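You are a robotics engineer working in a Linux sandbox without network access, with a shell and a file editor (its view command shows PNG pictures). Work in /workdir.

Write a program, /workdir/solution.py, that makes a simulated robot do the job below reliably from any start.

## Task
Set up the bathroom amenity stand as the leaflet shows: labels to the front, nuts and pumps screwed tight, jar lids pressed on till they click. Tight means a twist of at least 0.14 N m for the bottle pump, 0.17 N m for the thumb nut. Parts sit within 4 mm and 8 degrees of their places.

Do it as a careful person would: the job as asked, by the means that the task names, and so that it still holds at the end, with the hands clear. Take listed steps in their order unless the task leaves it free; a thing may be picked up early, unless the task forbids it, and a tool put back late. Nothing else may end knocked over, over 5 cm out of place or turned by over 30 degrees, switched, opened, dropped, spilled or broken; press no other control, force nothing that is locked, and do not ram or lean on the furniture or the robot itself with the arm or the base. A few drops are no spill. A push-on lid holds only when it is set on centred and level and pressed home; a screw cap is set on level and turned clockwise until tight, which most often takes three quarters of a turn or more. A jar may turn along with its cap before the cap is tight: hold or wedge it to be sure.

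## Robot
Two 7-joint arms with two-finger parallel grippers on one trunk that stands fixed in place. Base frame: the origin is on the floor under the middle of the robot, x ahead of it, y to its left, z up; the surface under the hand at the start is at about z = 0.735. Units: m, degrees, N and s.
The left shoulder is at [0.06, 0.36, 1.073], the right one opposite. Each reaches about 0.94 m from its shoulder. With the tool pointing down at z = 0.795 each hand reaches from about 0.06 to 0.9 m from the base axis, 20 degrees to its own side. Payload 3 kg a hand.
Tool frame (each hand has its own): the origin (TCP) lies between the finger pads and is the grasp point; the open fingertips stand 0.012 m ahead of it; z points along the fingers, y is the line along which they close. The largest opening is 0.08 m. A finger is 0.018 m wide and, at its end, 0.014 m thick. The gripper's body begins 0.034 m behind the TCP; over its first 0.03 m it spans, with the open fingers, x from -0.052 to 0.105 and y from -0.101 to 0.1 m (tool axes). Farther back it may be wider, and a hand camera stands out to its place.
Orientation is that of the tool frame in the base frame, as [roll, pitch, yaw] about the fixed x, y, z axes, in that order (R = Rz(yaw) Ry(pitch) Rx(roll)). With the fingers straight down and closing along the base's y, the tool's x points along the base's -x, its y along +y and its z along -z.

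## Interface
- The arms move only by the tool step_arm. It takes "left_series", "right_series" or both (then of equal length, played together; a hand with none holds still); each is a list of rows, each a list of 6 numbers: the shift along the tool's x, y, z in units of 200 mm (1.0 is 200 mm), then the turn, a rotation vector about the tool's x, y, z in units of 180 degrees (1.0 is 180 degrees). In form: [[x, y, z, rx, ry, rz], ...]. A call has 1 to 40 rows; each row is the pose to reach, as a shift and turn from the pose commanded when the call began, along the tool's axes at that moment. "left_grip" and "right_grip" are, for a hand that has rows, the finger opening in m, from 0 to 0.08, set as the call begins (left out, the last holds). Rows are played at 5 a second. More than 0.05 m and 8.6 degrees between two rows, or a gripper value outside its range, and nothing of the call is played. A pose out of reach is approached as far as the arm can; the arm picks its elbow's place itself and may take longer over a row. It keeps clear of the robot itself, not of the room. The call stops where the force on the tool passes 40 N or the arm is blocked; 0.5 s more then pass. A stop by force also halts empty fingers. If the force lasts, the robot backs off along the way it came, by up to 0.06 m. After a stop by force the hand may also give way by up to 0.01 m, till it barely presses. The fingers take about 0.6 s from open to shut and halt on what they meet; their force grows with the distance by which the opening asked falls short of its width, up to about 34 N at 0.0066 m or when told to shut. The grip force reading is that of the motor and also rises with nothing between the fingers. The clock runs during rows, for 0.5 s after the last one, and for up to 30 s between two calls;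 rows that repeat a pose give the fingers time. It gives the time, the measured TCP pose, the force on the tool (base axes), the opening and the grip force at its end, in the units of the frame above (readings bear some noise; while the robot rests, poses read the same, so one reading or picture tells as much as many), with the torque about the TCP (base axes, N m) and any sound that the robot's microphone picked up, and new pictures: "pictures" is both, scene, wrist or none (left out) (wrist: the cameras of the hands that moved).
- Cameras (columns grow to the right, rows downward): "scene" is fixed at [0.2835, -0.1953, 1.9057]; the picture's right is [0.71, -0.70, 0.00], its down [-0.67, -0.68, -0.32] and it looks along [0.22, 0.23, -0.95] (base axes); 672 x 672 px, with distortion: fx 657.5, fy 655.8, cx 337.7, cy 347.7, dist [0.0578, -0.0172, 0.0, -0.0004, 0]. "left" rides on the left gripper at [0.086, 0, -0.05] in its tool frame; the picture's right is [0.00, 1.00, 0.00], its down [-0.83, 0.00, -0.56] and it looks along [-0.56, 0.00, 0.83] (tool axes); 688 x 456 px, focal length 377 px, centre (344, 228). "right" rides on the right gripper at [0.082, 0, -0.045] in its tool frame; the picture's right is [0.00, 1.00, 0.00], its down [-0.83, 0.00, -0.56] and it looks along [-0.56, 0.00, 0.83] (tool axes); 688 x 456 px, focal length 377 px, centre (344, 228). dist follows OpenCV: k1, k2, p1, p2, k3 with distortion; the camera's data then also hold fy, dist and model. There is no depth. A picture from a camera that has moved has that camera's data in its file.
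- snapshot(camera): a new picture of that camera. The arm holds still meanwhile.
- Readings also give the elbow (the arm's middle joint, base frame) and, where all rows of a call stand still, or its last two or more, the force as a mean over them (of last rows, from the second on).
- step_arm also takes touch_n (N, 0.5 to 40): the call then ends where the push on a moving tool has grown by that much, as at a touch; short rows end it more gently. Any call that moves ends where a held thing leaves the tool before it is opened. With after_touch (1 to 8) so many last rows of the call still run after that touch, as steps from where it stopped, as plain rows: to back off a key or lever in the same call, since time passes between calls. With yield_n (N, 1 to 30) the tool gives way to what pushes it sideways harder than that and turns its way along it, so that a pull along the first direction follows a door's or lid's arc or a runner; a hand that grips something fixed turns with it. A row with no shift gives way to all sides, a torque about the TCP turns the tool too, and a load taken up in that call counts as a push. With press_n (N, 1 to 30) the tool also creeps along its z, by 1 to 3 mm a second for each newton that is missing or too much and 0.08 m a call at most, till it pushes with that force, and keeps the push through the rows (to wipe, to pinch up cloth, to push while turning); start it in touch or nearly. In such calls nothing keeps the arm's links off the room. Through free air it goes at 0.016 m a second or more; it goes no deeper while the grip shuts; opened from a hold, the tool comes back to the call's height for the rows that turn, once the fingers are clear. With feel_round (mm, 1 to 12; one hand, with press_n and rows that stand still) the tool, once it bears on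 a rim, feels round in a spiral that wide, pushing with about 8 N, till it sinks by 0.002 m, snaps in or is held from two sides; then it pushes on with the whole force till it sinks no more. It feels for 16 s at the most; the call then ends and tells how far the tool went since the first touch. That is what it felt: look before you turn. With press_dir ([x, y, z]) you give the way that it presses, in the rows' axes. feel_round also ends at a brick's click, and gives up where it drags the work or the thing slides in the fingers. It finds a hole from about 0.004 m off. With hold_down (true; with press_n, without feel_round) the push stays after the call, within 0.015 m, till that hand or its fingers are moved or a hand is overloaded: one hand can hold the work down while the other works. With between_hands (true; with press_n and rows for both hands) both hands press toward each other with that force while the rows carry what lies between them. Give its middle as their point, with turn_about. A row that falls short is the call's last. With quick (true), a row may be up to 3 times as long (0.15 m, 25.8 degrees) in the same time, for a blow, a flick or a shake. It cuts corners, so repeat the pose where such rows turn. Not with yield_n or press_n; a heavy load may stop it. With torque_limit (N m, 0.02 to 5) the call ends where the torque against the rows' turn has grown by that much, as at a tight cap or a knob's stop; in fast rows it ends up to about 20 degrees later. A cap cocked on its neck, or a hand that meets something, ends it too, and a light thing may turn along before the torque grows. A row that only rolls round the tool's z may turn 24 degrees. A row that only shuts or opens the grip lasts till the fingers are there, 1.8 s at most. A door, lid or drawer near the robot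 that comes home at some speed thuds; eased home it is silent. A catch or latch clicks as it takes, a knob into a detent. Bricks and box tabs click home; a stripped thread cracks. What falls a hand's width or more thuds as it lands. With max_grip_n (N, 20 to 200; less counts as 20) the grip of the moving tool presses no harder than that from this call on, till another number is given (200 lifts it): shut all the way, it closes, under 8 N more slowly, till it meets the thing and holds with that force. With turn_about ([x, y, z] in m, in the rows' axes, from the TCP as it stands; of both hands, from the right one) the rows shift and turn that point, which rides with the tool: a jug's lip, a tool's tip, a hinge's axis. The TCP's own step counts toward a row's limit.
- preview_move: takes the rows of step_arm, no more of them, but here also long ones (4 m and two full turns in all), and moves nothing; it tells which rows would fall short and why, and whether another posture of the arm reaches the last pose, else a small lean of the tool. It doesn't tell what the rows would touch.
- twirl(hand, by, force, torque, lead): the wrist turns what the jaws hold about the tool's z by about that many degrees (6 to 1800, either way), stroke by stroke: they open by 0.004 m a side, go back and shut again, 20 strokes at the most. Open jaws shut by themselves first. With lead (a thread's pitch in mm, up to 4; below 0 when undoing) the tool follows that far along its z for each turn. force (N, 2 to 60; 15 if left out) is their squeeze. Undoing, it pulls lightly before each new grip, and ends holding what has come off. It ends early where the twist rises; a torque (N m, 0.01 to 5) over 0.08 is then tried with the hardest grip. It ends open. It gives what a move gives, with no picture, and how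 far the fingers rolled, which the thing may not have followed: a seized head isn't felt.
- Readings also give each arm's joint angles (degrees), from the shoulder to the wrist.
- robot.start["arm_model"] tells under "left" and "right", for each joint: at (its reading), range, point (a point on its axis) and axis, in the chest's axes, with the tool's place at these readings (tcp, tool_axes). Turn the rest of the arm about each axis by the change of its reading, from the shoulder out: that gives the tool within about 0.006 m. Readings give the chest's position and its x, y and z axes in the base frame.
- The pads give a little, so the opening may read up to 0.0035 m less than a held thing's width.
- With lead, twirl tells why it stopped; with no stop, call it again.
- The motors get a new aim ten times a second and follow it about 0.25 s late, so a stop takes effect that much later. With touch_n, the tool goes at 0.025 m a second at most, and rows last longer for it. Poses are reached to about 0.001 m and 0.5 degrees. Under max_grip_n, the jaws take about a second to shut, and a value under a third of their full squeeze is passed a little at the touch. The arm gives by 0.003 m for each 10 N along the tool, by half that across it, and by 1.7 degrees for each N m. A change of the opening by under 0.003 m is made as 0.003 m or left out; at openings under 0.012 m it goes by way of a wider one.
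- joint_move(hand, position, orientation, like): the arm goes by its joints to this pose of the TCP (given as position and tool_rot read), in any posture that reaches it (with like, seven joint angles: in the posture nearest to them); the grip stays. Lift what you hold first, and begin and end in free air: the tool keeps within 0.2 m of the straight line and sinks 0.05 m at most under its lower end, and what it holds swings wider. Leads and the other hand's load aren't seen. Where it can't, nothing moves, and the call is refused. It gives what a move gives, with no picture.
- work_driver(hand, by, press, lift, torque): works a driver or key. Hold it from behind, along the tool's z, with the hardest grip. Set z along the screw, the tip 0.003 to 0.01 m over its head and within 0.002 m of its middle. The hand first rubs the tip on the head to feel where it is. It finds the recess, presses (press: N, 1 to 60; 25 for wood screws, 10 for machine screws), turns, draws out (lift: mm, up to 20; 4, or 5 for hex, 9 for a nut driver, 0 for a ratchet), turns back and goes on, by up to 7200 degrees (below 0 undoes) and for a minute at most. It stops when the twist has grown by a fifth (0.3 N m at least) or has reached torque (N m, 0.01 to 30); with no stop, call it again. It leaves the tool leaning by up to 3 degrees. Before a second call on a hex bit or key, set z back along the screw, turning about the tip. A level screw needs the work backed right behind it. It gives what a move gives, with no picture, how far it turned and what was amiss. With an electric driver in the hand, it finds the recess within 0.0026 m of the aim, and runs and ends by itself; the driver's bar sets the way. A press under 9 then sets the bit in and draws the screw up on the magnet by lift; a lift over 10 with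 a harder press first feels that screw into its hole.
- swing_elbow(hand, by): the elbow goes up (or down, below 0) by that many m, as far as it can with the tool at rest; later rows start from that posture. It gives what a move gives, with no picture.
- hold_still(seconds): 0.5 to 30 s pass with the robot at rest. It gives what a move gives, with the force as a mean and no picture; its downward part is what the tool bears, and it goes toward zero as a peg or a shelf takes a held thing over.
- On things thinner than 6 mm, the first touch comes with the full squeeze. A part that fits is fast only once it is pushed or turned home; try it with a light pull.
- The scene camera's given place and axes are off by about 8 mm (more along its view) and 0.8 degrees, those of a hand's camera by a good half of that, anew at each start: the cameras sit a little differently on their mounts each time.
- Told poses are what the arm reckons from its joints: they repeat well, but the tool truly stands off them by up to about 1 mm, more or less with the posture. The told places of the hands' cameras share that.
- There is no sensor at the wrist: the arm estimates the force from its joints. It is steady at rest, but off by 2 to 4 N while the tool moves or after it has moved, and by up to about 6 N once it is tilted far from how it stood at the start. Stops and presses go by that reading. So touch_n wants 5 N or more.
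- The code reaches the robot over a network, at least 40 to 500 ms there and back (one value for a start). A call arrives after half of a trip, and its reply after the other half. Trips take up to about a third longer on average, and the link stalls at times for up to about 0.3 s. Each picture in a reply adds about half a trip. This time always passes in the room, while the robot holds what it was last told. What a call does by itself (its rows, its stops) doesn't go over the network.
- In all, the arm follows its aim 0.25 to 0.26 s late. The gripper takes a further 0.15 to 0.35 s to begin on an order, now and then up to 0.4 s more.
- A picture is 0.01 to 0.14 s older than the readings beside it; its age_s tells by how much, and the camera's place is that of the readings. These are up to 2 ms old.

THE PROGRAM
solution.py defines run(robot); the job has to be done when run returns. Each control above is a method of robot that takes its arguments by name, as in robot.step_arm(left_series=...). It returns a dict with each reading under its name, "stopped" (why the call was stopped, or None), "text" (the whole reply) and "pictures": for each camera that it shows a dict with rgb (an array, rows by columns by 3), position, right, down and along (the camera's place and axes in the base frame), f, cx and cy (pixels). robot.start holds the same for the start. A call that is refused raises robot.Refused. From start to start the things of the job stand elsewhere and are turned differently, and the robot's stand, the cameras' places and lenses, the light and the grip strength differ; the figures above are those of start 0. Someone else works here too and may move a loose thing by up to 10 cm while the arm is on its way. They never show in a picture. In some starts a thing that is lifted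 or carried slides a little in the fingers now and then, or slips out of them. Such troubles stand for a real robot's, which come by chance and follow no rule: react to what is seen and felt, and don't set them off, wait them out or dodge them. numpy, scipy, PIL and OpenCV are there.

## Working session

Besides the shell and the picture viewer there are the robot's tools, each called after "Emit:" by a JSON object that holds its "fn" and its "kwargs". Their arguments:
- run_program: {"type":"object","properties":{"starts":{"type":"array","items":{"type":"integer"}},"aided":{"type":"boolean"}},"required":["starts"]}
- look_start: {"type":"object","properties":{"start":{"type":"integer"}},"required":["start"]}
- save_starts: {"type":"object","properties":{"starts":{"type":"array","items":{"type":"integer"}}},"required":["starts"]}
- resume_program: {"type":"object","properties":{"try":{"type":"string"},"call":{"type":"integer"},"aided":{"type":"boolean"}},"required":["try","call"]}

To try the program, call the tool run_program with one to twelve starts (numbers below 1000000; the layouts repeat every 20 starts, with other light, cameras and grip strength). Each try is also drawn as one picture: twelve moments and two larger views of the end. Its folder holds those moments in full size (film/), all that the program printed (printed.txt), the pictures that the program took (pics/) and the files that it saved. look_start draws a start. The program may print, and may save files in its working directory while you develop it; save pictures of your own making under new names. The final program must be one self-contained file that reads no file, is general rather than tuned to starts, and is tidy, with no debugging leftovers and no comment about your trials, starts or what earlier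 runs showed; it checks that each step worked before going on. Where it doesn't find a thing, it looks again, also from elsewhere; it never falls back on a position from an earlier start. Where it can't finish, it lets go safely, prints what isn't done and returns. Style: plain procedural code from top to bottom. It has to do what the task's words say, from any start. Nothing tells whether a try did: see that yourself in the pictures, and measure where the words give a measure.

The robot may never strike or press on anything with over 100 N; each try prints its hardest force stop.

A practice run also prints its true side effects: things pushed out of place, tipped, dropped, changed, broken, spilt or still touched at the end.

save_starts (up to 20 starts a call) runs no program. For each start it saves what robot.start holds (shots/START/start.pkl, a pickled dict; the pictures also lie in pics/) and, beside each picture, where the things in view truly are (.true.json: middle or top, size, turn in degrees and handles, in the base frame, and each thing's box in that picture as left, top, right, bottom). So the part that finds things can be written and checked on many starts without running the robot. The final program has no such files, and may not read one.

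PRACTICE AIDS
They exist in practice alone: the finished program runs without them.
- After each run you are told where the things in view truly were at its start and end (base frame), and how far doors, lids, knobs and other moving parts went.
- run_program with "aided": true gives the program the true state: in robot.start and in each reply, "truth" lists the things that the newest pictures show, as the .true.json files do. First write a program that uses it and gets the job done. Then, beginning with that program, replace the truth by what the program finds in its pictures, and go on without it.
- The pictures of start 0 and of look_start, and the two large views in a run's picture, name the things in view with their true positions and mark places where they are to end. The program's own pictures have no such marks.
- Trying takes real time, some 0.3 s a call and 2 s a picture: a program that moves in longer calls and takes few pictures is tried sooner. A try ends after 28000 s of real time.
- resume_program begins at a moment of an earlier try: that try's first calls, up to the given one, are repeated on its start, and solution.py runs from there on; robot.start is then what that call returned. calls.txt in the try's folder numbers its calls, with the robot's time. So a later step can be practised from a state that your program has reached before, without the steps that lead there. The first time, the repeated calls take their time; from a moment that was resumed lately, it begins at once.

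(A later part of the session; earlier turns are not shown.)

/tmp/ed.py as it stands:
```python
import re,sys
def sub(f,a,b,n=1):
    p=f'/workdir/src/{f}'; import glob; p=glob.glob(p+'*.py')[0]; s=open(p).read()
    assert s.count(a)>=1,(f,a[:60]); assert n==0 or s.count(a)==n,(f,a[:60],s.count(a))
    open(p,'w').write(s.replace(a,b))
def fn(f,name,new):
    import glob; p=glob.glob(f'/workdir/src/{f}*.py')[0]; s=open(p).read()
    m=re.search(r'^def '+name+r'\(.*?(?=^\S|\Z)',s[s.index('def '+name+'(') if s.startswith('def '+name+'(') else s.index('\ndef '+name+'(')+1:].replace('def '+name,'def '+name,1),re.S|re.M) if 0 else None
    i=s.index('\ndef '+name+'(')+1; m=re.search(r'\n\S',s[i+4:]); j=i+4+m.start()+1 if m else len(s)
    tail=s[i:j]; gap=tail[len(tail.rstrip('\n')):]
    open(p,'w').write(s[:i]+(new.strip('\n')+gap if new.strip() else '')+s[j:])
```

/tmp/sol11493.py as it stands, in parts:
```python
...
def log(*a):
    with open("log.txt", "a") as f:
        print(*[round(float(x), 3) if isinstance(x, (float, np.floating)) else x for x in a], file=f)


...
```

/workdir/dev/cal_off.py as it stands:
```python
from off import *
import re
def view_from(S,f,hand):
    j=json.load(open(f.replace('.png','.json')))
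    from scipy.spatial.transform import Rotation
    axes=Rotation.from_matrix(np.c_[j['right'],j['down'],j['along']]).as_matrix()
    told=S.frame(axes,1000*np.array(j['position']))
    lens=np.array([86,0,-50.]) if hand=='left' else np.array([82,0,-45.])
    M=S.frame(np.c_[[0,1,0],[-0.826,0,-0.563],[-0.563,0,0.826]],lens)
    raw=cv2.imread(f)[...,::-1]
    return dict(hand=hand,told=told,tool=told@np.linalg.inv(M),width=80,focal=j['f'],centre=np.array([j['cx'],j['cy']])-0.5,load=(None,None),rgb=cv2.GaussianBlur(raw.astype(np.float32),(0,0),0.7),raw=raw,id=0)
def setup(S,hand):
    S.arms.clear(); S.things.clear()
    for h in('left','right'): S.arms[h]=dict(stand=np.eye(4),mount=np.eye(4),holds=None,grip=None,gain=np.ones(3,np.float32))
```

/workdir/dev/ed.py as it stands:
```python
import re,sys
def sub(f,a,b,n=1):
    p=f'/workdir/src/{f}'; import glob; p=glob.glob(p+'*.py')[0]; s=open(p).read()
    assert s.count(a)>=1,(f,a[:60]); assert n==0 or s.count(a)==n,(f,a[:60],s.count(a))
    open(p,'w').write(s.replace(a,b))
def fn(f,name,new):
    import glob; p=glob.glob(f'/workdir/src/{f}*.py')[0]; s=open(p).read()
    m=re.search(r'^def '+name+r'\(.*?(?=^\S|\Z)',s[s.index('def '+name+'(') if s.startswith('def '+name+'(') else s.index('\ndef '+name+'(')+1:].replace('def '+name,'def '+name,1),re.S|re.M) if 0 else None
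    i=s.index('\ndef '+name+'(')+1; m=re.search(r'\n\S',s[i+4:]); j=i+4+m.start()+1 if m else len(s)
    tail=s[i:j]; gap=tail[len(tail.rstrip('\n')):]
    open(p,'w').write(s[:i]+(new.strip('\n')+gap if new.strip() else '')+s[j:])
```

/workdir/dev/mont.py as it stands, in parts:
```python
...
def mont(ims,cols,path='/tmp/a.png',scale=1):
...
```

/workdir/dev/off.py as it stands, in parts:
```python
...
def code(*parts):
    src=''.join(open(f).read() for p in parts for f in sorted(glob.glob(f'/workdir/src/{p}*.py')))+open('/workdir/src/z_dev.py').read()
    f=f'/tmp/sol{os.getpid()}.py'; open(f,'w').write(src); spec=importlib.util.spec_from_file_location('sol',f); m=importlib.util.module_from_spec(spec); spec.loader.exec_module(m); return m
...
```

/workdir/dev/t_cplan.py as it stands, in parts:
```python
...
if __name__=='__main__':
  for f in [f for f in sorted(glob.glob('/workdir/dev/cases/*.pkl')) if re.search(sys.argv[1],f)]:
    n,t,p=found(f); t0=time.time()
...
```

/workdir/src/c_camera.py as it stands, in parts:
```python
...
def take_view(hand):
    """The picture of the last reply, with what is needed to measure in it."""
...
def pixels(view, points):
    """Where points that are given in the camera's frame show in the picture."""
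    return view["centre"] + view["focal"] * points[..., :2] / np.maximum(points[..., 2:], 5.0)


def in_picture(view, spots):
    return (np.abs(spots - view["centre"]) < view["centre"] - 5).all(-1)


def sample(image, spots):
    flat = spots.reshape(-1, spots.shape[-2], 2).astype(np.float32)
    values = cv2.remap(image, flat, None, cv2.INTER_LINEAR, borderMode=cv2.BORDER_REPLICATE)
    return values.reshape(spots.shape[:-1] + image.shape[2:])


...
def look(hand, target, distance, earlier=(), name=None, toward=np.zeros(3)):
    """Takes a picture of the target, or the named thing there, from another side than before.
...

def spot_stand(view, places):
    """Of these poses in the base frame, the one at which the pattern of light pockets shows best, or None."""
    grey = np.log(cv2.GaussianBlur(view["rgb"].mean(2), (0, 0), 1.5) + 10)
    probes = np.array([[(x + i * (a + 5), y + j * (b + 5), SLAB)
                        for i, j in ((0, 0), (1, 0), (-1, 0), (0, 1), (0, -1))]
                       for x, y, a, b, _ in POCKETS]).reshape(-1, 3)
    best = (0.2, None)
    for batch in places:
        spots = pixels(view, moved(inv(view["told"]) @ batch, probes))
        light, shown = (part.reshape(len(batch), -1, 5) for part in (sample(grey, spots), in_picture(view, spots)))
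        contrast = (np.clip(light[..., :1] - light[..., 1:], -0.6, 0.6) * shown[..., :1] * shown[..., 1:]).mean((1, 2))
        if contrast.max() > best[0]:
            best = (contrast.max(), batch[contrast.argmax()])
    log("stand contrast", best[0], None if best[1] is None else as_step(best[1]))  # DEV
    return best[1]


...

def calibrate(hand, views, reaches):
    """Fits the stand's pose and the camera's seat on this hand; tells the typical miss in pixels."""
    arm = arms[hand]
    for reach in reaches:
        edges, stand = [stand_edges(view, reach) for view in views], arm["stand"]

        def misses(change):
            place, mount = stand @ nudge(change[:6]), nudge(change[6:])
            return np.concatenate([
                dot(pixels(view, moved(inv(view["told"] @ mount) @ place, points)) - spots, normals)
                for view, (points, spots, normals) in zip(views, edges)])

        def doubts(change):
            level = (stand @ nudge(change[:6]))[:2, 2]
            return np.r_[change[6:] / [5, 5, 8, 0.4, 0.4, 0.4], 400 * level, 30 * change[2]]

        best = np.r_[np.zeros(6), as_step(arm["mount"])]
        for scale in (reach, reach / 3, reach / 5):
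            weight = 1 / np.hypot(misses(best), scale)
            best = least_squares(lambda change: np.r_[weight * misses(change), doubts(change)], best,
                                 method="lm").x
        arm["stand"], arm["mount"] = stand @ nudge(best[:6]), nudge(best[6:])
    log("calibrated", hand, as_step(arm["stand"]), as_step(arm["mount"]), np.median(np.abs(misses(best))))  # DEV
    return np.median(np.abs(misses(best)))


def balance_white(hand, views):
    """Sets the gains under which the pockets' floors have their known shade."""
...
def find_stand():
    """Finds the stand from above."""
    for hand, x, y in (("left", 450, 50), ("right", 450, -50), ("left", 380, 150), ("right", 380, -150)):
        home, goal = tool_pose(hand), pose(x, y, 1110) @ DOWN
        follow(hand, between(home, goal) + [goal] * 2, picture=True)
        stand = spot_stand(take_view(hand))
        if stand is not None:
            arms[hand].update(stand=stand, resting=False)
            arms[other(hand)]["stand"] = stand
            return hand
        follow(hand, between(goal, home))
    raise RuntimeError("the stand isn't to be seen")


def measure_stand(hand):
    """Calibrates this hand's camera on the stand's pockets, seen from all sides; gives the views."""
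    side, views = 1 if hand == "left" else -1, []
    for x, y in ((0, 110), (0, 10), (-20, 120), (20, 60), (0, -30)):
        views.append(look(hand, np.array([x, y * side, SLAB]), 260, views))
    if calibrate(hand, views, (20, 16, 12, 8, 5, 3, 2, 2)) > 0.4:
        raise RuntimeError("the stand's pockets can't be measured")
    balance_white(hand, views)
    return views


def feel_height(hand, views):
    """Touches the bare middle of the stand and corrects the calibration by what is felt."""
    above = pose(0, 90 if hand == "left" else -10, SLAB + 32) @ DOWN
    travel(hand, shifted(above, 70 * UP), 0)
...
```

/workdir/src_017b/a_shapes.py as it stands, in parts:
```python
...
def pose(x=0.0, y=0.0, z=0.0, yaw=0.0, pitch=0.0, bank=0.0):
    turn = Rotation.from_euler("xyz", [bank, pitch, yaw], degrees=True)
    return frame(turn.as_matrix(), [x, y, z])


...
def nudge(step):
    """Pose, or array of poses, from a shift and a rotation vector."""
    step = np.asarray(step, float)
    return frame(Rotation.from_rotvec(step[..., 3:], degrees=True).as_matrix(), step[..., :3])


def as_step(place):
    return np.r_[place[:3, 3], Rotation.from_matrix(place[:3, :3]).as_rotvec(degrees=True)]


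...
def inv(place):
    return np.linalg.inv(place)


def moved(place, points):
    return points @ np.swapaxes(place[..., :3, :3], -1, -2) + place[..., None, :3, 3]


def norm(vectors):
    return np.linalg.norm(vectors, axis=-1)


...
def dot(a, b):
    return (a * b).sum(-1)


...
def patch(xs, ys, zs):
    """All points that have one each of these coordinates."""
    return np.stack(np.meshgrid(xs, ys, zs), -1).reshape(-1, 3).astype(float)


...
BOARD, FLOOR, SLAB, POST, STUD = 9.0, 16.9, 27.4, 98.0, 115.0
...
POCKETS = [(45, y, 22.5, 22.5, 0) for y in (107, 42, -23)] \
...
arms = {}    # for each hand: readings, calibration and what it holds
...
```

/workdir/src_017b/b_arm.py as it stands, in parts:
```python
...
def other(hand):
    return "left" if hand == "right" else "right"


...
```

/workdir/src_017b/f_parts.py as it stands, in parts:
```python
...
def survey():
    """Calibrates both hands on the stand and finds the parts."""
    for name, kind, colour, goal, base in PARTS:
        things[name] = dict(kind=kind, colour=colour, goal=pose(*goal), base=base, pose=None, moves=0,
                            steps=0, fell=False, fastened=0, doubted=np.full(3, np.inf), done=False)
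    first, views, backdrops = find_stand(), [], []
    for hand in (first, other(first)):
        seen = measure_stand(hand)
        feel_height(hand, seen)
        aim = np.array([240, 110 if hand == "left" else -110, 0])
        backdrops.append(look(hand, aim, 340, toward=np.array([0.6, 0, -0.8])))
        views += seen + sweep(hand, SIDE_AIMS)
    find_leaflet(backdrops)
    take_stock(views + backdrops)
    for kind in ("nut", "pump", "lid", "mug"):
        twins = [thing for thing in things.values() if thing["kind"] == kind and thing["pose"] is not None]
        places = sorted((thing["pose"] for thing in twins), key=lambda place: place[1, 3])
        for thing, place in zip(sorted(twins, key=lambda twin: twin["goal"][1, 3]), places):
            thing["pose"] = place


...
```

```bash
cd /workdir/dev; python3 - <<'E'
import sys; sys.path.insert(0,'/workdir/dev')
from ed import *
fn('c','spot_stand','''def spot_stand(view, near, reach, step, yaws):
    """Rough pose of the stand in the base frame, from the pattern of its light pockets. Or None."""
    grey = np.log(cv2.GaussianBlur(view["rgb"].mean(2), (0, 0), 1.5) + 10)
    probes = np.array([[(x + i * (a + 5), y + j * (b + 5), SLAB)
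                        for i, j in ((0, 0), (1, 0), (-1, 0), (0, 1), (0, -1))]
                       for x, y, a, b, _ in POCKETS]).reshape(-1, 3)
    origins = patch(*(np.arange(-side, side + 1, step) for side in reach), [0])
    best = (-np.inf, None)
    for yaw in yaws:
        points = origins[:, None] + moved(pose(yaw=yaw), probes)
        spots = pixels(view, moved(inv(view["told"]) @ near, points))
        light = sample(grey, spots).reshape(len(origins), -1, 5)
        contrast = np.clip(light[..., :1] - light[..., 1:], -0.6, 0.6).mean((1, 2))
        contrast *= in_picture(view, spots).mean(1)
        if contrast.max() > best[0]:
            best = (contrast.max(), near @ pose(*origins[contrast.argmax()], yaw))
    log("stand contrast", best[0], as_step(best[1]))  # DEV
    return best[1] if best[0] > 0.25 else None


def stand_pockets(view, reach):
    """Like stand_edges, but coarse: the middles of the pockets, found by their pattern as a whole."""
    stand = spot_stand(view, arms[view["hand"]]["stand"], (reach, reach), 2, range(-7, 8))
    if stand is None:
        return np.zeros((0, 3)), np.zeros((0, 2)), np.zeros((0, 2))
    points = np.array([(x, y, SLAB) for x, y, *_ in POCKETS]).repeat(2, 0)
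    spots = pixels(view, moved(inv(view["told"]) @ stand, points))
    shown = in_picture(view, spots)
    return points[shown], spots[shown], np.tile(np.eye(2), (len(POCKETS), 1))[shown]
''')
fn('c','calibrate','''def calibrate(hand, views, reaches, marks=stand_edges):
    """Fits the stand's pose and the camera's seat on this hand; tells the typical miss in pixels."""
    arm = arms[hand]
    for reach in reaches:
        edges, stand = [marks(view, reach) for view in views], arm["stand"]

        def misses(change):
            place, mount = stand @ nudge(change[:6]), nudge(change[6:])
            return [dot(pixels(view, moved(inv(view["told"] @ mount) @ place, points)) - spots, normals)
                    for view, (points, spots, normals) in zip(views, edges)]

        def doubts(change):
            level = (stand @ nudge(change[:6]))[:2, 2]
            return np.r_[change[6:] / [5, 5, 8, 0.4, 0.4, 0.4], 400 * level, 30 * change[2]]

        best = np.r_[np.zeros(6), as_step(arm["mount"])]
        for scale in (reach, reach / 3, reach / 5):
            weight = 1 / np.hypot(np.hstack(misses(best)), scale)
            best = least_squares(lambda change: np.r_[weight * np.hstack(misses(change)), doubts(change)],
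                                 best, method="lm").x
        arm["stand"], arm["mount"] = stand @ nudge(best[:6]), nudge(best[6:])
    log("calibrated", hand, as_step(arm["stand"]), as_step(arm["mount"]), np.array([np.median(np.abs(miss)) for miss in misses(best) if len(miss)]))  # DEV
    return np.mean([np.median(np.abs(miss)) if len(miss) else 1.0 for miss in misses(best)])
''')
sub('c','stand = spot_stand(take_view(hand))','stand = spot_stand(take_view(hand), pose(625, 0, 735), (225, 350), 4, range(-20, 21, 2))')
fn('c','measure_stand','''def measure_stand(hand):
    """Calibrates this hand's camera on the stand's pockets, seen from all sides; gives the views."""
    side, rough = 1 if hand == "left" else -1, arms[hand]["stand"]
    for distance in (260, 310, 230):
        views = []
        for x, y in ((0, 110), (0, 10), (-20, 120), (20, 60), (0, -30)):
            views.append(look(hand, np.array([x, y * side, SLAB]), distance, views))
        calibrate(hand, views, (50,), stand_pockets)
        if calibrate(hand, views, (16, 12, 8, 5, 3, 2, 2)) < 0.5:
            balance_white(hand, views)
            return views
        arms[hand].update(stand=rough, mount=np.eye(4))
    raise RuntimeError("the stand's pockets can't be measured")
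''')
sub('f','''        seen = measure_stand(hand)
''','''        arms[hand]["stand"] = arms[first]["stand"]
        seen = measure_stand(hand)
''')
sub('c','''            arms[hand].update(stand=stand, resting=False)
            arms[other(hand)]["stand"] = stand
''','''            arms[hand].update(stand=stand, resting=False)
''')
E
cat > t_cal.py <<'E'
from cal_off import *
import time
S=code(*'abcdefgh'); L=[]; S.log=lambda *a:L.append(a)
runs=sorted(glob.glob('/workdir/runs/'+sys.argv[1]))
for r in runs:
    P={h:sorted(glob.glob(f'{r}/pics/*_{h}.png'))[1:] for h in('left','right')}
    if len(P['left'])<6 or int(os.path.basename(P['left'][0])[:3])>6: continue
    setup(S,'left'); L.clear()
    st=S.spot_stand(view_from(S,P['left'][0],'left'),S.pose(625,0,735),(225,350),4,range(-20,21,2)); c0=L[-1][1]
    for h,fs in(('left',P['left'][1:6]),('right',P['right'][:5])):
        if len(fs)<5: continue
        L.clear(); t=time.process_time()
        V=[view_from(S,f,h) for f in fs]; S.arms[h]['stand']=st
        S.calibrate(h,V,(50,),S.stand_pockets); a=S.as_step(S.arms[h]['stand']); cs=[l[1] for l in L[:5]]; m0=L[-1][-1]
        m=S.calibrate(h,V,(16,12,8,5,3,2,2)); b=S.as_step(S.arms[h]['stand']); st=S.arms[h]['stand']
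        print(os.path.basename(r)[:14],h[0],'c0 %.2f min %.2f'%(c0,min(cs)),'coarse off',(a-b)[[0,1,5]].round(1),'px %.1f'%m0.max(),'miss %.2f worst %.2f'%(m,L[-1][-1].max()),b[[0,1]].round(1),'%.1fs'%(time.process_time()-t),flush=True)
E
(OMP_NUM_THREADS=1 python3 t_cal.py '017_*' > /tmp/c1.txt 2>&1 &  OMP_NUM_THREADS=1 python3 t_cal.py '01[45]_*' > /tmp/c2.txt 2>&1; wait); cat /tmp/c1.txt /tmp/c2.txt
```

```text
017_start200 l c0 0.56 min 0.52 coarse off [-1.3  3.3 -0.3] px 3.0 miss 0.19 worst 0.30 [587.  -20.2] 1.0s
017_start200 r c0 0.56 min 0.49 coarse off [ 2.6 -3.  -0.5] px 3.0 miss 0.16 worst 0.20 [586. -20.] 1.0s
017_start201 l c0 0.59 min 0.44 coarse off [-1.   3.3 -1.2] px 2.4 miss 0.25 worst 0.28 [ 687.1 -170.2] 1.0s
017_start201 r c0 0.59 min 0.44 coarse off [-2.5 -1.   0.7] px 5.5 miss 0.16 worst 0.22 [ 685.7 -169.6] 0.9s
017_start202 l c0 0.59 min 0.52 coarse off [ 1.   2.9 -0.7] px 3.9 miss 0.13 worst 0.18 [686.2 -19.9] 1.0s
017_start202 r c0 0.59 min 0.55 coarse off [ 0.3 -0.7 -1.4] px 9.3 miss 0.18 worst 0.20 [686.6 -19.2] 0.9s
017_start203 l c0 0.60 min 0.54 coarse off [-0.2  2.3  0.2] px 2.8 miss 0.18 worst 0.26 [686.  -70.4] 1.0s
017_start203 r c0 0.60 min 0.54 coarse off [-0.2  0.9 -2.3] px 3.8 miss 0.27 worst 0.44 [685.1 -72.5] 1.0s
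017_start204 l c0 0.56 min 0.52 coarse off [-2.9  1.3 -0.4] px 6.2 miss 0.19 worst 0.23 [586.8 -19.5] 1.0s
017_start205 l c0 0.55 min 0.50 coarse off [1.3 2.1 0.7] px 3.0 miss 0.21 worst 0.33 [586.9 -70.8] 1.0s
017_start205 r c0 0.55 min 0.52 coarse off [-1.1 -0.2  0.9] px 2.7 miss 0.13 worst 0.15 [586.4 -70.5] 1.0s
017_start206 l c0 0.59 min 0.51 coarse off [ 0.3  3.6 -0.6] px 2.8 miss 0.25 worst 0.33 [ 635.9 -121. ] 1.0s
017_start206 r c0 0.59 min 0.49 coarse off [-2.8 -2.  -0.7] px 9.0 miss 0.17 worst 0.26 [ 635.6 -121.1] 1.0s
017_start207 l c0 0.57 min 0.52 coarse off [-0.5  2.4 -0.2] px 4.9 miss 0.18 worst 0.30 [635.8  79. ] 1.0s
017_start207 r c0 0.57 min 0.46 coarse off [-3.4 -0.9 -0.4] px 9.3 miss 0.14 worst 0.15 [636.4  79.3] 1.0s
017_start208 l c0 0.60 min 0.52 coarse off [ 1.5  1.3 -0.6] px 2.6 miss 0.16 worst 0.17 [ 635.4 -119.6] 1.0s
017_start208 r c0 0.60 min 0.53 coarse off [ 3.6 -0.7 -1.8] px 3.4 miss 0.16 worst 0.21 [ 635.5 -119. ] 1.0s
017_start209 l c0 0.59 min 0.52 coarse off [ 1.   0.1 -1.7] px 3.6 miss 0.15 worst 0.17 [ 586.5 -119.5] 1.0s
017_start209 r c0 0.59 min 0.53 coarse off [ 0.6  0.9 -1. ] px 3.0 miss 0.19 worst 0.24 [ 587.  -119.1] 1.0s
014_start145 l c0 0.56 min 0.51 coarse off [ 0.1  2.9 -0.2] px 2.1 miss 0.23 worst 0.29 [585.7 -70.8] 0.9s
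014_start145 r c0 0.56 min 0.52 coarse off [ 0.4 -3.3  0.2] px 3.6 miss 0.20 worst 0.25 [585.7 -70.7] 0.9s
014_start146 l c0 0.60 min 0.52 coarse off [ 0.9  1.8 -0.8] px 4.0 miss 0.16 worst 0.20 [ 636.5 -118.5] 1.0s
014_start146 r c0 0.60 min 0.53 coarse off [ 1.1 -1.  -1.5] px 3.0 miss 0.15 worst 0.19 [ 635.9 -119.2] 1.0s
014_start147 l c0 0.55 min 0.50 coarse off [-1.9  3.3  1.2] px 3.6 miss 0.17 worst 0.24 [636.4  79.2] 1.0s
014_start147 r c0 0.55 min 0.51 coarse off [ 0.5 -3.9  0.1] px 3.8 miss 0.18 worst 0.26 [636.7  80.1] 1.0s
014_start148 l c0 0.59 min 0.51 coarse off [ 1.1  1.8 -0.8] px 3.4 miss 0.13 worst 0.14 [ 636.1 -119.9] 1.0s
014_start148 r c0 0.59 min 0.55 coarse off [-0.8  2.2 -1.3] px 8.2 miss 0.16 worst 0.25 [ 635.6 -119.5] 1.0s
014_start150 l c0 0.54 min 0.51 coarse off [ 1.   2.6 -0.9] px 3.7 miss 0.19 worst 0.27 [585.6 -19.5] 0.9s
014_start150 r c0 0.54 min 0.42 coarse off [-0.9 -1.1 -1.9] px 5.0 miss 0.16 worst 0.22 [585.7 -19. ] 1.0s
014_start151 l c0 0.58 min 0.50 coarse off [2.3 2.8 0.9] px 4.1 miss 0.17 worst 0.20 [ 585.4 -169.7] 1.0s
014_start151 r c0 0.58 min 0.52 coarse off [ 1.3  0.2 -1. ] px 7.9 miss 0.21 worst 0.26 [ 585.5 -170.6] 1.0s
014_start153 l c0 0.59 min 0.53 coarse off [0.5 1.1 0.1] px 3.4 miss 0.14 worst 0.16 [685.7  29.9] 1.0s
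014_start153 r c0 0.59 min 0.47 coarse off [ 1.9 -3.2  0.3] px 4.4 miss 0.17 worst 0.20 [685.2  29.6] 1.0s
014_start155 l c0 0.59 min 0.51 coarse off [-1.3  3.6  0.3] px 2.7 miss 0.15 worst 0.17 [ 686.9 -119.5] 1.0s
014_start155 r c0 0.59 min 0.51 coarse off [ 3.5 -5.  -1.8] px 2.3 miss 0.23 worst 0.25 [ 686.6 -119.9] 1.0s
014_start157 l c0 0.57 min 0.51 coarse off [1.5 1.8 0.3] px 2.9 miss 0.22 worst 0.26 [ 585.9 -169.6] 1.0s
014_start157 r c0 0.57 min 0.46 coarse off [-0.5 -2.8 -0.1] px 4.5 miss 0.17 worst 0.19 [ 586.4 -169.6] 1.0s
014_start159 l c0 0.58 min 0.53 coarse off [ 0.7  1.9 -0.1] px 4.4 miss 0.21 worst 0.22 [636.8 -19.3] 1.0s
014_start159 r c0 0.58 min 0.47 coarse off [ 0.6 -1.5 -0.3] px 3.9 miss 0.20 worst 0.22 [636.3 -19. ] 1.0s
015_start160 l c0 0.55 min 0.52 coarse off [-0.8  2.  -0.8] px 3.5 miss 0.22 worst 0.25 [585.3 -20.2] 1.0s
015_start160 r c0 0.55 min 0.50 coarse off [ 1.1 -2.9 -0.6] px 3.6 miss 0.18 worst 0.23 [586.4 -19.8] 1.0s
015_start164 l c0 0.56 min 0.52 coarse off [-0.1  2.3 -0.9] px 3.1 miss 0.26 worst 0.36 [587.2 -20.7] 1.1s
015_start164 r c0 0.56 min 0.45 coarse off [ 1.7 -1.5 -2.4] px 3.6 miss 0.21 worst 0.28 [586.4 -21.1] 1.0s
015_start168 l c0 0.60 min 0.52 coarse off [-2.4  1.1  0. ] px 2.8 miss 0.17 worst 0.19 [ 636.4 -120.1] 0.9s
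015_start168 r c0 0.60 min 0.50 coarse off [ 1.   2.  -0.5] px 3.6 miss 0.14 worst 0.19 [ 636.7 -119.5] 1.0s
015_start169 l c0 0.59 min 0.51 coarse off [0.8 1.6 0.4] px 5.2 miss 0.17 worst 0.19 [ 586.6 -119.8] 1.1s
015_start169 r c0 0.59 min 0.50 coarse off [ 2.9 -1.2 -0.4] px 3.8 miss 0.20 worst 0.27 [ 586.8 -120.3] 1.1s
015_start171 l c0 0.59 min 0.50 coarse off [4.2 0.2 3.1] px 3.0 miss 0.21 worst 0.27 [ 585.3 -169.6] 1.1s
015_start171 r c0 0.59 min 0.51 coarse off [ 0.1 -0.7 -0.3] px 4.3 miss 0.20 worst 0.23 [ 585.4 -169.5] 1.0s
015_start172 l c0 0.59 min 0.47 coarse off [-0.8 -0.5 -0.5] px 3.8 miss 0.20 worst 0.23 [636.5  29.7] 1.0s
015_start172 r c0 0.59 min 0.42 coarse off [-0.4  0.6 -0.5] px 3.8 miss 0.17 worst 0.18 [636.3  29.6] 1.0s
015_start179 l c0 0.58 min 0.51 coarse off [-0.5  1.6  1.7] px 4.2 miss 0.17 worst 0.24 [636.1 -19.9] 1.0s
015_start179 r c0 0.58 min 0.47 coarse off [ 0.7 -4.  -1.3] px 4.5 miss 0.23 worst 0.25 [636.7 -19.4] 1.0s
```

```bash
cd /workdir/dev; cat > t_cal2.py <<'E'
from cal_off import *
S=code(*'abcdefgh'); L=[]; S.log=lambda *a:L.append(a)
rng=np.random.default_rng(int(sys.argv[2]))
for r in sorted(glob.glob('/workdir/runs/'+sys.argv[1])):
    P={h:sorted(glob.glob(f'{r}/pics/*_{h}.png'))[1:] for h in('left','right')}
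    if len(P['left'])<6 or int(os.path.basename(P['left'][0])[:3])>6: continue
    out=[]
    for k in range(3):
        E=S.nudge(rng.normal(size=6)*[7,7,9,.7,.7,.7])
        V=[view_from(S,f,'left') for f in P['left'][:6]]
        for v in V: v['told']=v['told']@E
        setup(S,'left'); st=S.spot_stand(V[0],S.pose(625,0,735),(225,350),4,range(-20,21,2)); S.arms['left']['stand']=st
        S.calibrate('left',V[1:],(50,),S.stand_pockets); m=S.calibrate('left',V[1:],(16,12,8,5,3,2,2)); b=S.arms['left']['stand']
        out.append('%.2f (rough off %2.0f) %s'%(m,np.linalg.norm((b-st)[:3,3]),b[:3,3].round(1)))
    print(os.path.basename(r),*out,flush=True)
E
(OMP_NUM_THREADS=1 python3 t_cal2.py '017_*' 1 > /tmp/c1.txt 2>&1 &  OMP_NUM_THREADS=1 python3 t_cal2.py '015_*' 2 > /tmp/c2.txt 2>&1; wait); cat /tmp/c1.txt /tmp/c2.txt
python3 - <<'E'
from off import *
ims=[]
for s in (205,):
    fs=sorted(glob.glob(f'/workdir/runs/017_start{s}/pics/*.png'))[-3:]; print(fs)
    ims+=[cv2.imread(f)[...,::-1] for f in fs]
mont(ims,3)
E
```

```text
017_start200 0.20 (rough off 22) [587.  -20.2 735. ] 0.20 (rough off  8) [587.  -20.2 735. ] 0.20 (rough off  7) [587.  -20.2 735. ]
017_start201 0.25 (rough off 17) [ 687.1 -170.2  735.2] 0.25 (rough off 19) [ 687.1 -170.2  735.2] 0.25 (rough off 48) [ 687.1 -170.2  735.2]
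017_start202 0.13 (rough off 17) [686.2 -19.9 735.1] 0.13 (rough off  6) [686.2 -19.9 735.1] 0.13 (rough off 17) [686.2 -19.9 735.1]
017_start203 0.18 (rough off 18) [686.  -70.4 735. ] 0.18 (rough off  4) [686.  -70.4 735. ] 0.18 (rough off  5) [686.  -70.4 735. ]
017_start204 0.19 (rough off 21) [586.8 -19.5 735.2] 0.19 (rough off 29) [586.8 -19.5 735.2] 0.19 (rough off 11) [586.8 -19.5 735.2]
017_start205 0.21 (rough off 21) [587.  -70.8 735.1] 0.21 (rough off 16) [586.9 -70.8 735.1] 0.21 (rough off  3) [586.9 -70.8 735.1]
017_start206 0.25 (rough off 25) [ 635.9 -121.   735.1] 0.25 (rough off 20) [ 635.9 -121.   735.1] 0.25 (rough off 42) [ 635.9 -121.   735.1]
017_start207 0.19 (rough off 15) [635.8  79.  735.1] 0.18 (rough off 10) [635.8  79.  735.1] 0.19 (rough off 16) [635.8  79.  735.1]
017_start208 0.16 (rough off  7) [ 635.4 -119.6  735. ] 0.16 (rough off  4) [ 635.4 -119.6  735. ] 0.16 (rough off  6) [ 635.4 -119.6  735. ]
017_start209 0.15 (rough off 14) [ 586.5 -119.5  735. ] 0.15 (rough off 11) [ 586.5 -119.5  735. ] 0.15 (rough off  9) [ 586.5 -119.5  735. ]
015_start160 0.22 (rough off 18) [585.3 -20.2 735. ] 0.22 (rough off  9) [585.4 -20.2 735. ] 0.22 (rough off 10) [585.4 -20.2 735. ]
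015_start164 0.26 (rough off 13) [587.2 -20.7 735. ] 0.26 (rough off 21) [587.2 -20.7 735. ] 0.26 (rough off 13) [587.2 -20.7 735. ]
015_start168 0.17 (rough off  8) [ 636.4 -120.1  735.1] 0.16 (rough off 17) [ 636.4 -120.1  735.1] 0.17 (rough off 24) [ 636.4 -120.1  735.1]
015_start169 0.17 (rough off 18) [ 586.6 -119.8  735. ] 0.17 (rough off 22) [ 586.6 -119.8  735. ] 0.17 (rough off 32) [ 586.6 -119.8  734.9]
015_start171 0.21 (rough off 12) [ 585.3 -169.6  735.1] 0.21 (rough off 16) [ 585.3 -169.6  735.1] 0.21 (rough off  4) [ 585.3 -169.6  735.1]
015_start172 0.20 (rough off 18) [636.5  29.7 735. ] 0.20 (rough off 11) [636.5  29.7 735. ] 0.21 (rough off 21) [636.5  29.7 735. ]
015_start179 0.16 (rough off 23) [636.1 -19.9 735. ] 0.17 (rough off 30) [636.1 -19.9 735. ] 0.17 (rough off 17) [636.1 -19.9 735. ]
['/workdir/runs/017_start205/pics/939_right.png', '/workdir/runs/017_start205/pics/941_right.png', '/workdir/runs/017_start205/pics/943_right.png']
```

View /tmp/a.png

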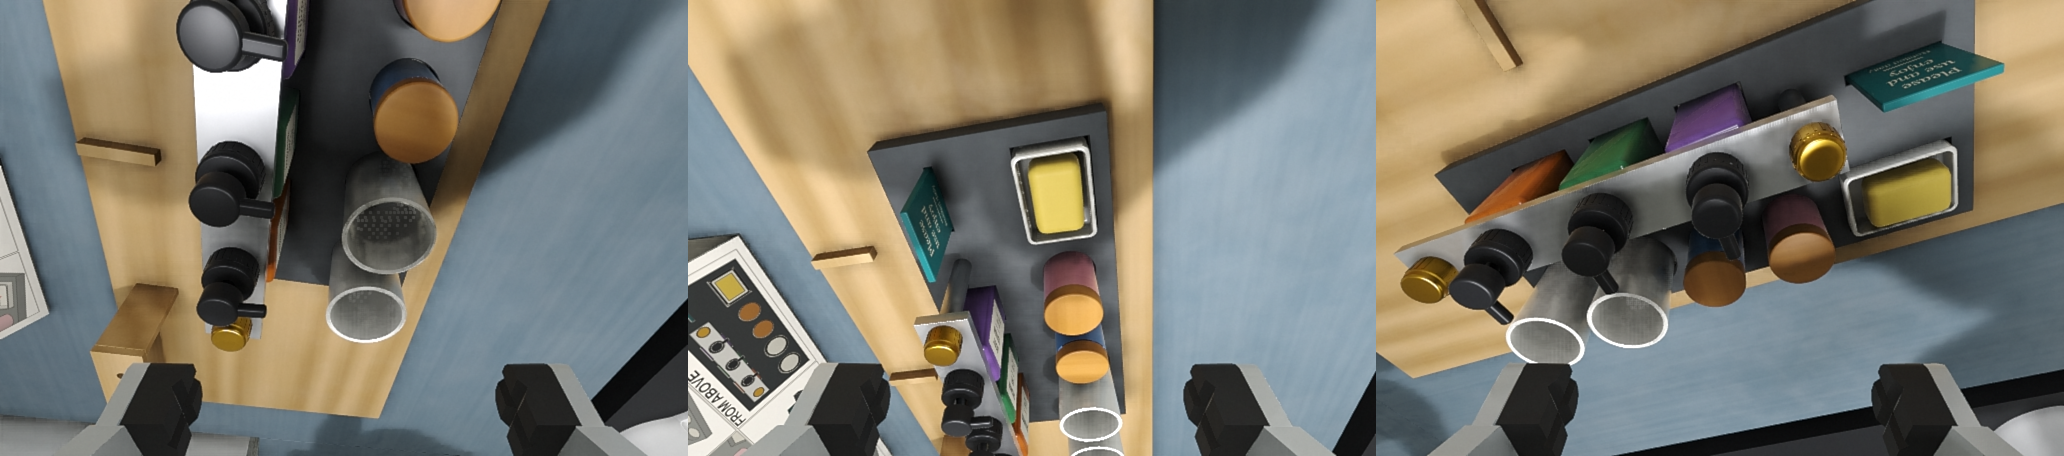

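```bash
cd /workdir/dev; python3 - <<'E'
from off import *
ims=[]
for s in (200,201,202,203,206,207,208,209):
    fs=sorted(glob.glob(f'/workdir/runs/017_start{s}/pics/*.png'),key=lambda f:int(os.path.basename(f).split('_')[0]))[-1:]
    for f in fs:
        im=np.ascontiguousarray(cv2.imread(f)[...,::-1]); cv2.putText(im,str(s),(5,25),0,0.8,(255,255,0),2); ims.append(im)
mont(ims,3)
E
cat /workdir/runs/017_start207/printed.txt; cat ../src/g_hands.py
```

```text
Trouble with the shampoo bottle: it can't be lifted
Trouble with the shower gel bottle: it can't be lifted
Trouble with the left thumb nut: it can't be lifted
Trouble with the right thumb nut: it can't be lifted
Trouble with the sign: it doesn't go into its seat
Trouble with the sign: it doesn't go into its seat
The stand is set up.
# ---------------------------------------------------------------- handling

STILL = [np.zeros(6)]
THREADS = dict(nut=(1.0, 245, 32), pump=(3.0, 180, 40))  # lead, stroke and opening for the way back


def glide(hand, goal, step, **options):
    """Moves straight to the goal in steps of this length; tells why it stopped."""
    return follow(hand, between(tool_pose(hand), goal, step, 3) + [goal] * 2, **options)


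def grasp(name, move, force=200):
    """Checks from just above that the thing is still there, and shuts the fingers on it."""
    hand, thing = move["hand"], things[name]
    tool = thing["pose"] @ move["taken"]
    link["aim"] = hand, tool
    travel(hand, shifted(tool, 60 * way_out(tool)), move["wide"], picture=True)
    view = take_view(hand)
    place = fit_pose(name, thing["pose"], [view], (8, 6, 4, 3, 2), (2, 2, 0.3, 0.3, 0.3, 1))
    mark, share = agreement(name, place, view)
    log("before grasp", name, mark, share, as_step(place @ inv(pose(*place[:3, 3]))  @ inv(frame(thing["pose"][:3, :3], np.zeros(3))))[3:], (place - thing["pose"])[:3, 3], "view", view["id"])  # DEV
    if mark < 0.35 and share > 0.3 and norm(thing["pose"][:3, 3] - thing["doubted"]) > 3:
        thing["doubted"], link["aim"] = thing["pose"][:3, 3], None
        raise RuntimeError("it has been moved")
    if mark > 0.5:
        thing["pose"], tool = place, place @ move["taken"]
    for wide in (None, min(move["width"] + move["spread"] + 5, 80)):
        stopped = glide(hand, shifted(tool, 42 * way_out(tool)), 10, width=wide) \
            or glide(hand, tool, 3, touch_n=9)
        if not stopped or norm((tool_pose(hand) - tool)[:3, 3]) < 2.5:
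            break
    else:
        raise RuntimeError("the fingers met something")
    play(hand, STILL, 0, max_grip_n=force)
    if not -4 < opening(hand) - move["width"] < 3 + move["spread"] or opening(hand) < 1:
        play(hand, STILL, move["wide"])
        raise RuntimeError("the fingers didn't find it")
    arms[hand].update(holds=name, grip=move["grip"], width=opening(hand))


def pick(name, move):
    """Takes the thing and lifts it clear; lets go again if it is held back."""
    grasp(name, move)
    hand, kind, tool = move["hand"], things[name]["kind"], tool_pose(move["hand"])
    lifted = shifted(tool, (85 if kind == "pump" else 60) * way_out(tool))
    if glide(hand, lifted, 5, touch_n=10 if kind in CAPS else 14):
        play(hand, STILL * 5)
        if holding(hand):
            glide(hand, tool, 2, touch_n=9)
            release(hand, move["wide"])
        raise RuntimeError("it can't be lifted")


def withdraw(hand):
    """Draws the open fingers away from a thing; gives a picture of it."""
    tool = tool_pose(hand)
    if glide(hand, shifted(tool, 60 * way_out(tool)), 5, picture=True, touch_n=11):
        glide(hand, tool, 3, touch_n=9)
        raise RuntimeError("the fingers are caught")
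    return take_view(hand)


def release(hand, wide):
    """Lets go of the held thing; gives a picture of it."""
    arm = arms[hand]
    things[arm["holds"]]["pose"] = tool_pose(hand) @ inv(arm["grip"])
    arm.update(holds=None, grip=None)
    play(hand, STILL, wide)
    if opening(hand) < min(wide, 80) - 5:
        play(hand, STILL, opening(hand) - 4)
    return withdraw(hand)


def aim_at(name, target, view):
    """The target as this view shows it: by the stand, or by the bottle or jar that takes the part."""
    seen, base = stand_as_seen(view), things[name]["base"]
    if things[name]["kind"] in ("pump", "lid"):
        place = fit_pose(base, seen @ things[base]["goal"], [view], (6, 4, 3, 2), (1, 1, 0.1, 0.1, 0.1, 0.5))
        mark, share = agreement(base, place, view)
        log("base", base, mark, share, (place - seen @ things[base]["goal"])[:3, 3])  # DEV
        if mark < 0.15 and share > 0.35:
            things[base]["done"] = False
            raise RuntimeError(f"the {base} has left its place")
        if mark > 0.5 and share > 0.2:
            seen = shifted(seen, (place - seen @ things[base]["goal"])[:3, 3] * [1, 1, 0])
    return seen @ target


def lower(hand, goal, depth, beyond):
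    """Lowers the held thing into a seat of this depth till it bears; tells how far it stays above it."""
    entry = shifted(goal, (depth + 5) * UP)
    stopped = glide(hand, entry, 6)
    if depth > 30 and not stopped:
        stopped = glide(hand, shifted(goal, (depth - 8) * UP), 1.5, touch_n=7) \
            or glide(hand, shifted(goal, 8 * UP), 4, touch_n=8)
    if not stopped:
        glide(hand, shifted(goal, -beyond * UP), 1.2, touch_n=7)
    return (tool_pose(hand) - goal)[2, 3]


def feel_in(hand, goal):
    """Feels round on the rim for the seat; tells how far the thing stays above it."""
    play(hand, STILL * 5, press_n=8, feel_round=3, press_dir=(-tool_pose(hand)[2, :3]).tolist())
    return (tool_pose(hand) - goal)[2, 3]


def probe(hand, goal, depth):
    """Tries the seat again at points round the goal; tells how far the thing stays above it."""
    for yaw in (180, 0, 120, 300, 240, 60):
        above = lower(hand, shifted(goal, 1.7 * pose(yaw=yaw)[:3, 0]), depth, 5)
        if above < depth - 3 or not holding(hand):
            break
    return above


def start_thread(hand, width):
    """Turns a cap that has been set on as far as the arm can in one go; gives the opening to leave it by."""
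    name, grip = arms[hand]["holds"], arms[hand]["grip"]
    place, lead = tool_pose(hand) @ inv(grip), THREADS[things[name]["kind"]][0]
    path, wide, link["rooms"] = [], width + 5, {}
    for turn in range(8, 185, 8):
        turned = place @ pose(z=-lead * turn / 360 - min(turn / 50, 0.6), yaw=-turn)
        cost, room = room_cost(hand, name, shifted(turned, UP), grip, width)
        if not np.isfinite(cost + strain(hand, turned @ grip)):
            break
        path, wide = path + [turned @ grip], room
    log("start thread", len(path) * 8)  # DEV
    follow(hand, path + path[-1:], torque_limit=0.45)
    return wide


def put(name, move):
    """Carries the held thing to its target, seats it there and lets go; gives a picture of it."""
    hand, kind, arm = move["hand"], things[name]["kind"], arms[move["hand"]]
    final, depth, slack = move["final"], move["depth"], 1.4 if kind in THREADS else 3.5
    for _ in range(5):
        link["aim"] = hand, move["target"] @ arm["grip"]
        travel(hand, shifted(move["target"], (depth + 28) * UP) @ arm["grip"], picture=True)
        view = take_view(hand)
        if move["spread"] < 3 and fit_in_hand(view):
            link["rooms"] = {}
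            move = dict(move, **best_put(hand, name, arm["grip"], move["width"], move["targets"], 20))
            if not np.isfinite(move["cost"]):
                raise RuntimeError("it has slid too far")
            continue
        goal = (aim_at(name, move["target"], view) if final else move["target"]) @ arm["grip"]
        above = lower(hand, goal, depth, 0 if kind == "soap" and final else 5 + move["spread"])
        log("lowered", name, above)  # DEV
        if final and slack < above < depth + 3 and kind not in ("bar", "soap") and holding(hand):
            if norm(arm["grip"][:2, 3]) < 20:
                above = feel_in(hand, goal)
            elif above > depth - 3:
                above = probe(hand, goal, depth)
            log("felt", name, above, (tool_pose(hand) - goal)[:3, 3])  # DEV
        if not holding(hand):
            raise RuntimeError("it has slipped out")
        if above < (max(slack, 2) if final else 7 + move["spread"]):
            threaded = final and kind in THREADS
            return release(hand, start_thread(hand, move["width"]) if threaded else move["release"])
        glide(hand, shifted(goal, (depth + 15) * UP), 6)
    raise RuntimeError("it doesn't go into its seat")


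def holding(hand):
    return arms[hand]["holds"] is not None and opening(hand) > min(0.5 * arms[hand]["width"], 4)


def best_station(name, holds, width, turn=0):
    """The cheapest hand and grip for working on a thing where it is, with room for a clockwise turn."""
    link["rooms"], place, best = {}, things[name]["pose"], NO_MOVE
    for hand in arms:
        costs = reach_cost(hand, place @ holds) + 0.3 * arms[hand]["resting"]
        spare = posture(hand, place @ holds)["roll"] - turn - ROLL_RANGE[hand][0]
        costs = np.where(spare > 10, costs + np.maximum(30 - spare, 0) / 25, np.inf)
        for index in np.argsort(costs):
            if costs[index] < best["cost"]:
                room, wide = room_cost(hand, name, place, holds[index], width)
                if costs[index] + room < best["cost"]:
                    best = dict(cost=costs[index] + room, hand=hand, taken=holds[index], grip=holds[index],
                                width=width, spread=0, wide=wide)
    if best is NO_MOVE:
        raise RuntimeError("no hand has room there")
    return best


def clear_nozzle(hand):
    """Turns the jaws round a pump to where they have room to open wider than its nozzle reaches."""
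    across = tool_pose(hand)[:3, 1]
    turns = np.degrees(np.arctan2(across[1], across[0])) + np.array([-360, -180, 0, 180, 360])
    able = np.abs(roll_of(hand) - turns - np.mean(ROLL_RANGE[hand])) < 150
    roll(hand, min(turns[able], key=abs))
    play(hand, STILL, 62)


def tighten(name):
    """Screws a cap down, stroke by stroke, till it no longer turns."""
    thing, kind = things[name], things[name]["kind"]
    lead, stroke, wide = THREADS[kind]
    thing["pose"] = levelled(kind, thing["pose"], 30)
    usual, width, _ = KINDS[kind]["grips"][0]
    holds = np.array([grip for grip, _, _ in KINDS[kind]["grips"] if np.allclose(grip[:, 2:], usual[:, 2:])])
    move = best_station(name, holds, width, stroke + 25)
    hand = move["hand"]
    grasp(name, move, 32)
    arms[hand]["holds"], home = None, tool_pose(hand)
    drop, ahead, stops = max(thing["pose"][2, 3] - thing["goal"][2, 3], 0) + 0.8, 0, 0
    due = 360 * drop / lead
    while stops < 3 and due > -900:
        if opening(hand) > width + 4:
            play(hand, STILL, 0)
        if abs(opening(hand) - width) > 4:
            play(hand, STILL, wide)
            raise RuntimeError("the fingers lost it")
        start, turn = tool_pose(hand), max(stroke - ahead, 25)
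        sink, near = np.clip(drop - (home - start)[2, 3], 0, lead * turn / 360), stops or due < turn
        stopped = roll(hand, turn, (0, 0, sink), 10 if near else 23.5, torque_limit=0.28 if near else 0.38)
        turned = (as_step(inv(start) @ tool_pose(hand))[5] + 60) % 360 - 60
        play(hand, STILL, wide)
        log("stroke", name, bool(stopped), turned, (home - start)[2, 3], due, stops)  # DEV
        due, ahead = due - max(turned, 30), ahead + turned
        stops = stops + 1 if stopped and turned < 100 else int(bool(stopped))
        if ahead > stroke - 3 and stops < 3:
            ahead -= stroke
            roll(hand, -stroke)
    thing["pose"] = pose(*tool_pose(hand)[:2, 3], thing["goal"][2, 3])
    if kind == "pump":
        clear_nozzle(hand)
    return withdraw(hand)


def press(name):
    """Presses a lid home with the fingertips."""
    things[name]["pose"] = levelled("lid", things[name]["pose"], 30)
    move = best_station(name, np.array([pose(z=36, yaw=yaw) @ DOWN for yaw in ROUND]), 0)
    hand, tool = move["hand"], things[name]["pose"] @ move["grip"]
    link["aim"] = hand, tool
    travel(hand, shifted(tool, 40 * UP), max(move["wide"] - 4, 0))
    glide(hand, tool, 8)
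    if not glide(hand, shifted(tool, -11 * UP), 1.2, touch_n=7):
        raise RuntimeError("the fingers didn't find it")
    for force in (14, 22, 30):
        play(hand, STILL * 8, press_n=force)
        log("press", force, tool_pose(hand)[2, 3], link["heard"])  # DEV
        if "snap" in link["heard"] and force > 20:
            break
    return withdraw(hand)


def set_aside(hand):
    """Sets the held thing down at the first station that the hand can reach with it."""
    name, grip, width, link["rooms"] = arms[hand]["holds"], arms[hand]["grip"], arms[hand]["width"], {}
    for _, targets, depth, _ in stations(name, tool_pose(hand) @ inv(grip)):
        move = best_put(hand, name, grip, width, targets, 14)
        if move is not NO_MOVE:
            put(name, dict(move, hand=hand, final=False, targets=targets, width=width, spread=0, depth=depth))
            return
    raise RuntimeError("there is no room to set it down")


def free_hand(hand, on_the_spot):
    """Backs the hand off into free air and rids it of what it holds."""
    arm, name = arms[hand], arms[hand]["holds"]
    play(hand, STILL * 3)
    tool = tool_pose(hand)
    if name and not holding(hand):
        log("lost", name)  # DEV
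        place = tool @ inv(arm["grip"])
        things[name].update(pose=shifted(place, (BOARD - lowest(things[name]["kind"], place)) * UP), fell=True)
        arm.update(holds=None, grip=None)
    if arm["holds"] and on_the_spot:
        glide(hand, shifted(tool, -tool[2, 3] * UP), 2.5, touch_n=7)
        things[name]["fell"] = True
        release(hand, opening(hand) + 12)
    elif tool[2, 3] < 230:
        glide(hand, shifted(tool, 60 * way_out(tool)), 5, touch_n=20)
    if tool_pose(hand)[2, 3] > 170:
        square_elbow(hand)
    if arm["holds"]:
        set_aside(hand)


def recover():
    """After a mishap, brings the hand at work into free air with nothing in it."""
    if link["aim"]:
        arms[link["aim"][0]]["failed"].append(link["aim"][1])
    for attempt in range(4):
        try:
            for hand in arms:
                if not arms[hand]["resting"]:
                    free_hand(hand, on_the_spot=attempt > 1)
            return
        except link["mishaps"] as trouble:
            log("TROUBLE in recover", trouble)  # DEV
            link["trouble"] = trouble
    raise RuntimeError(f"a hand can't be freed: {link['trouble']}")
```

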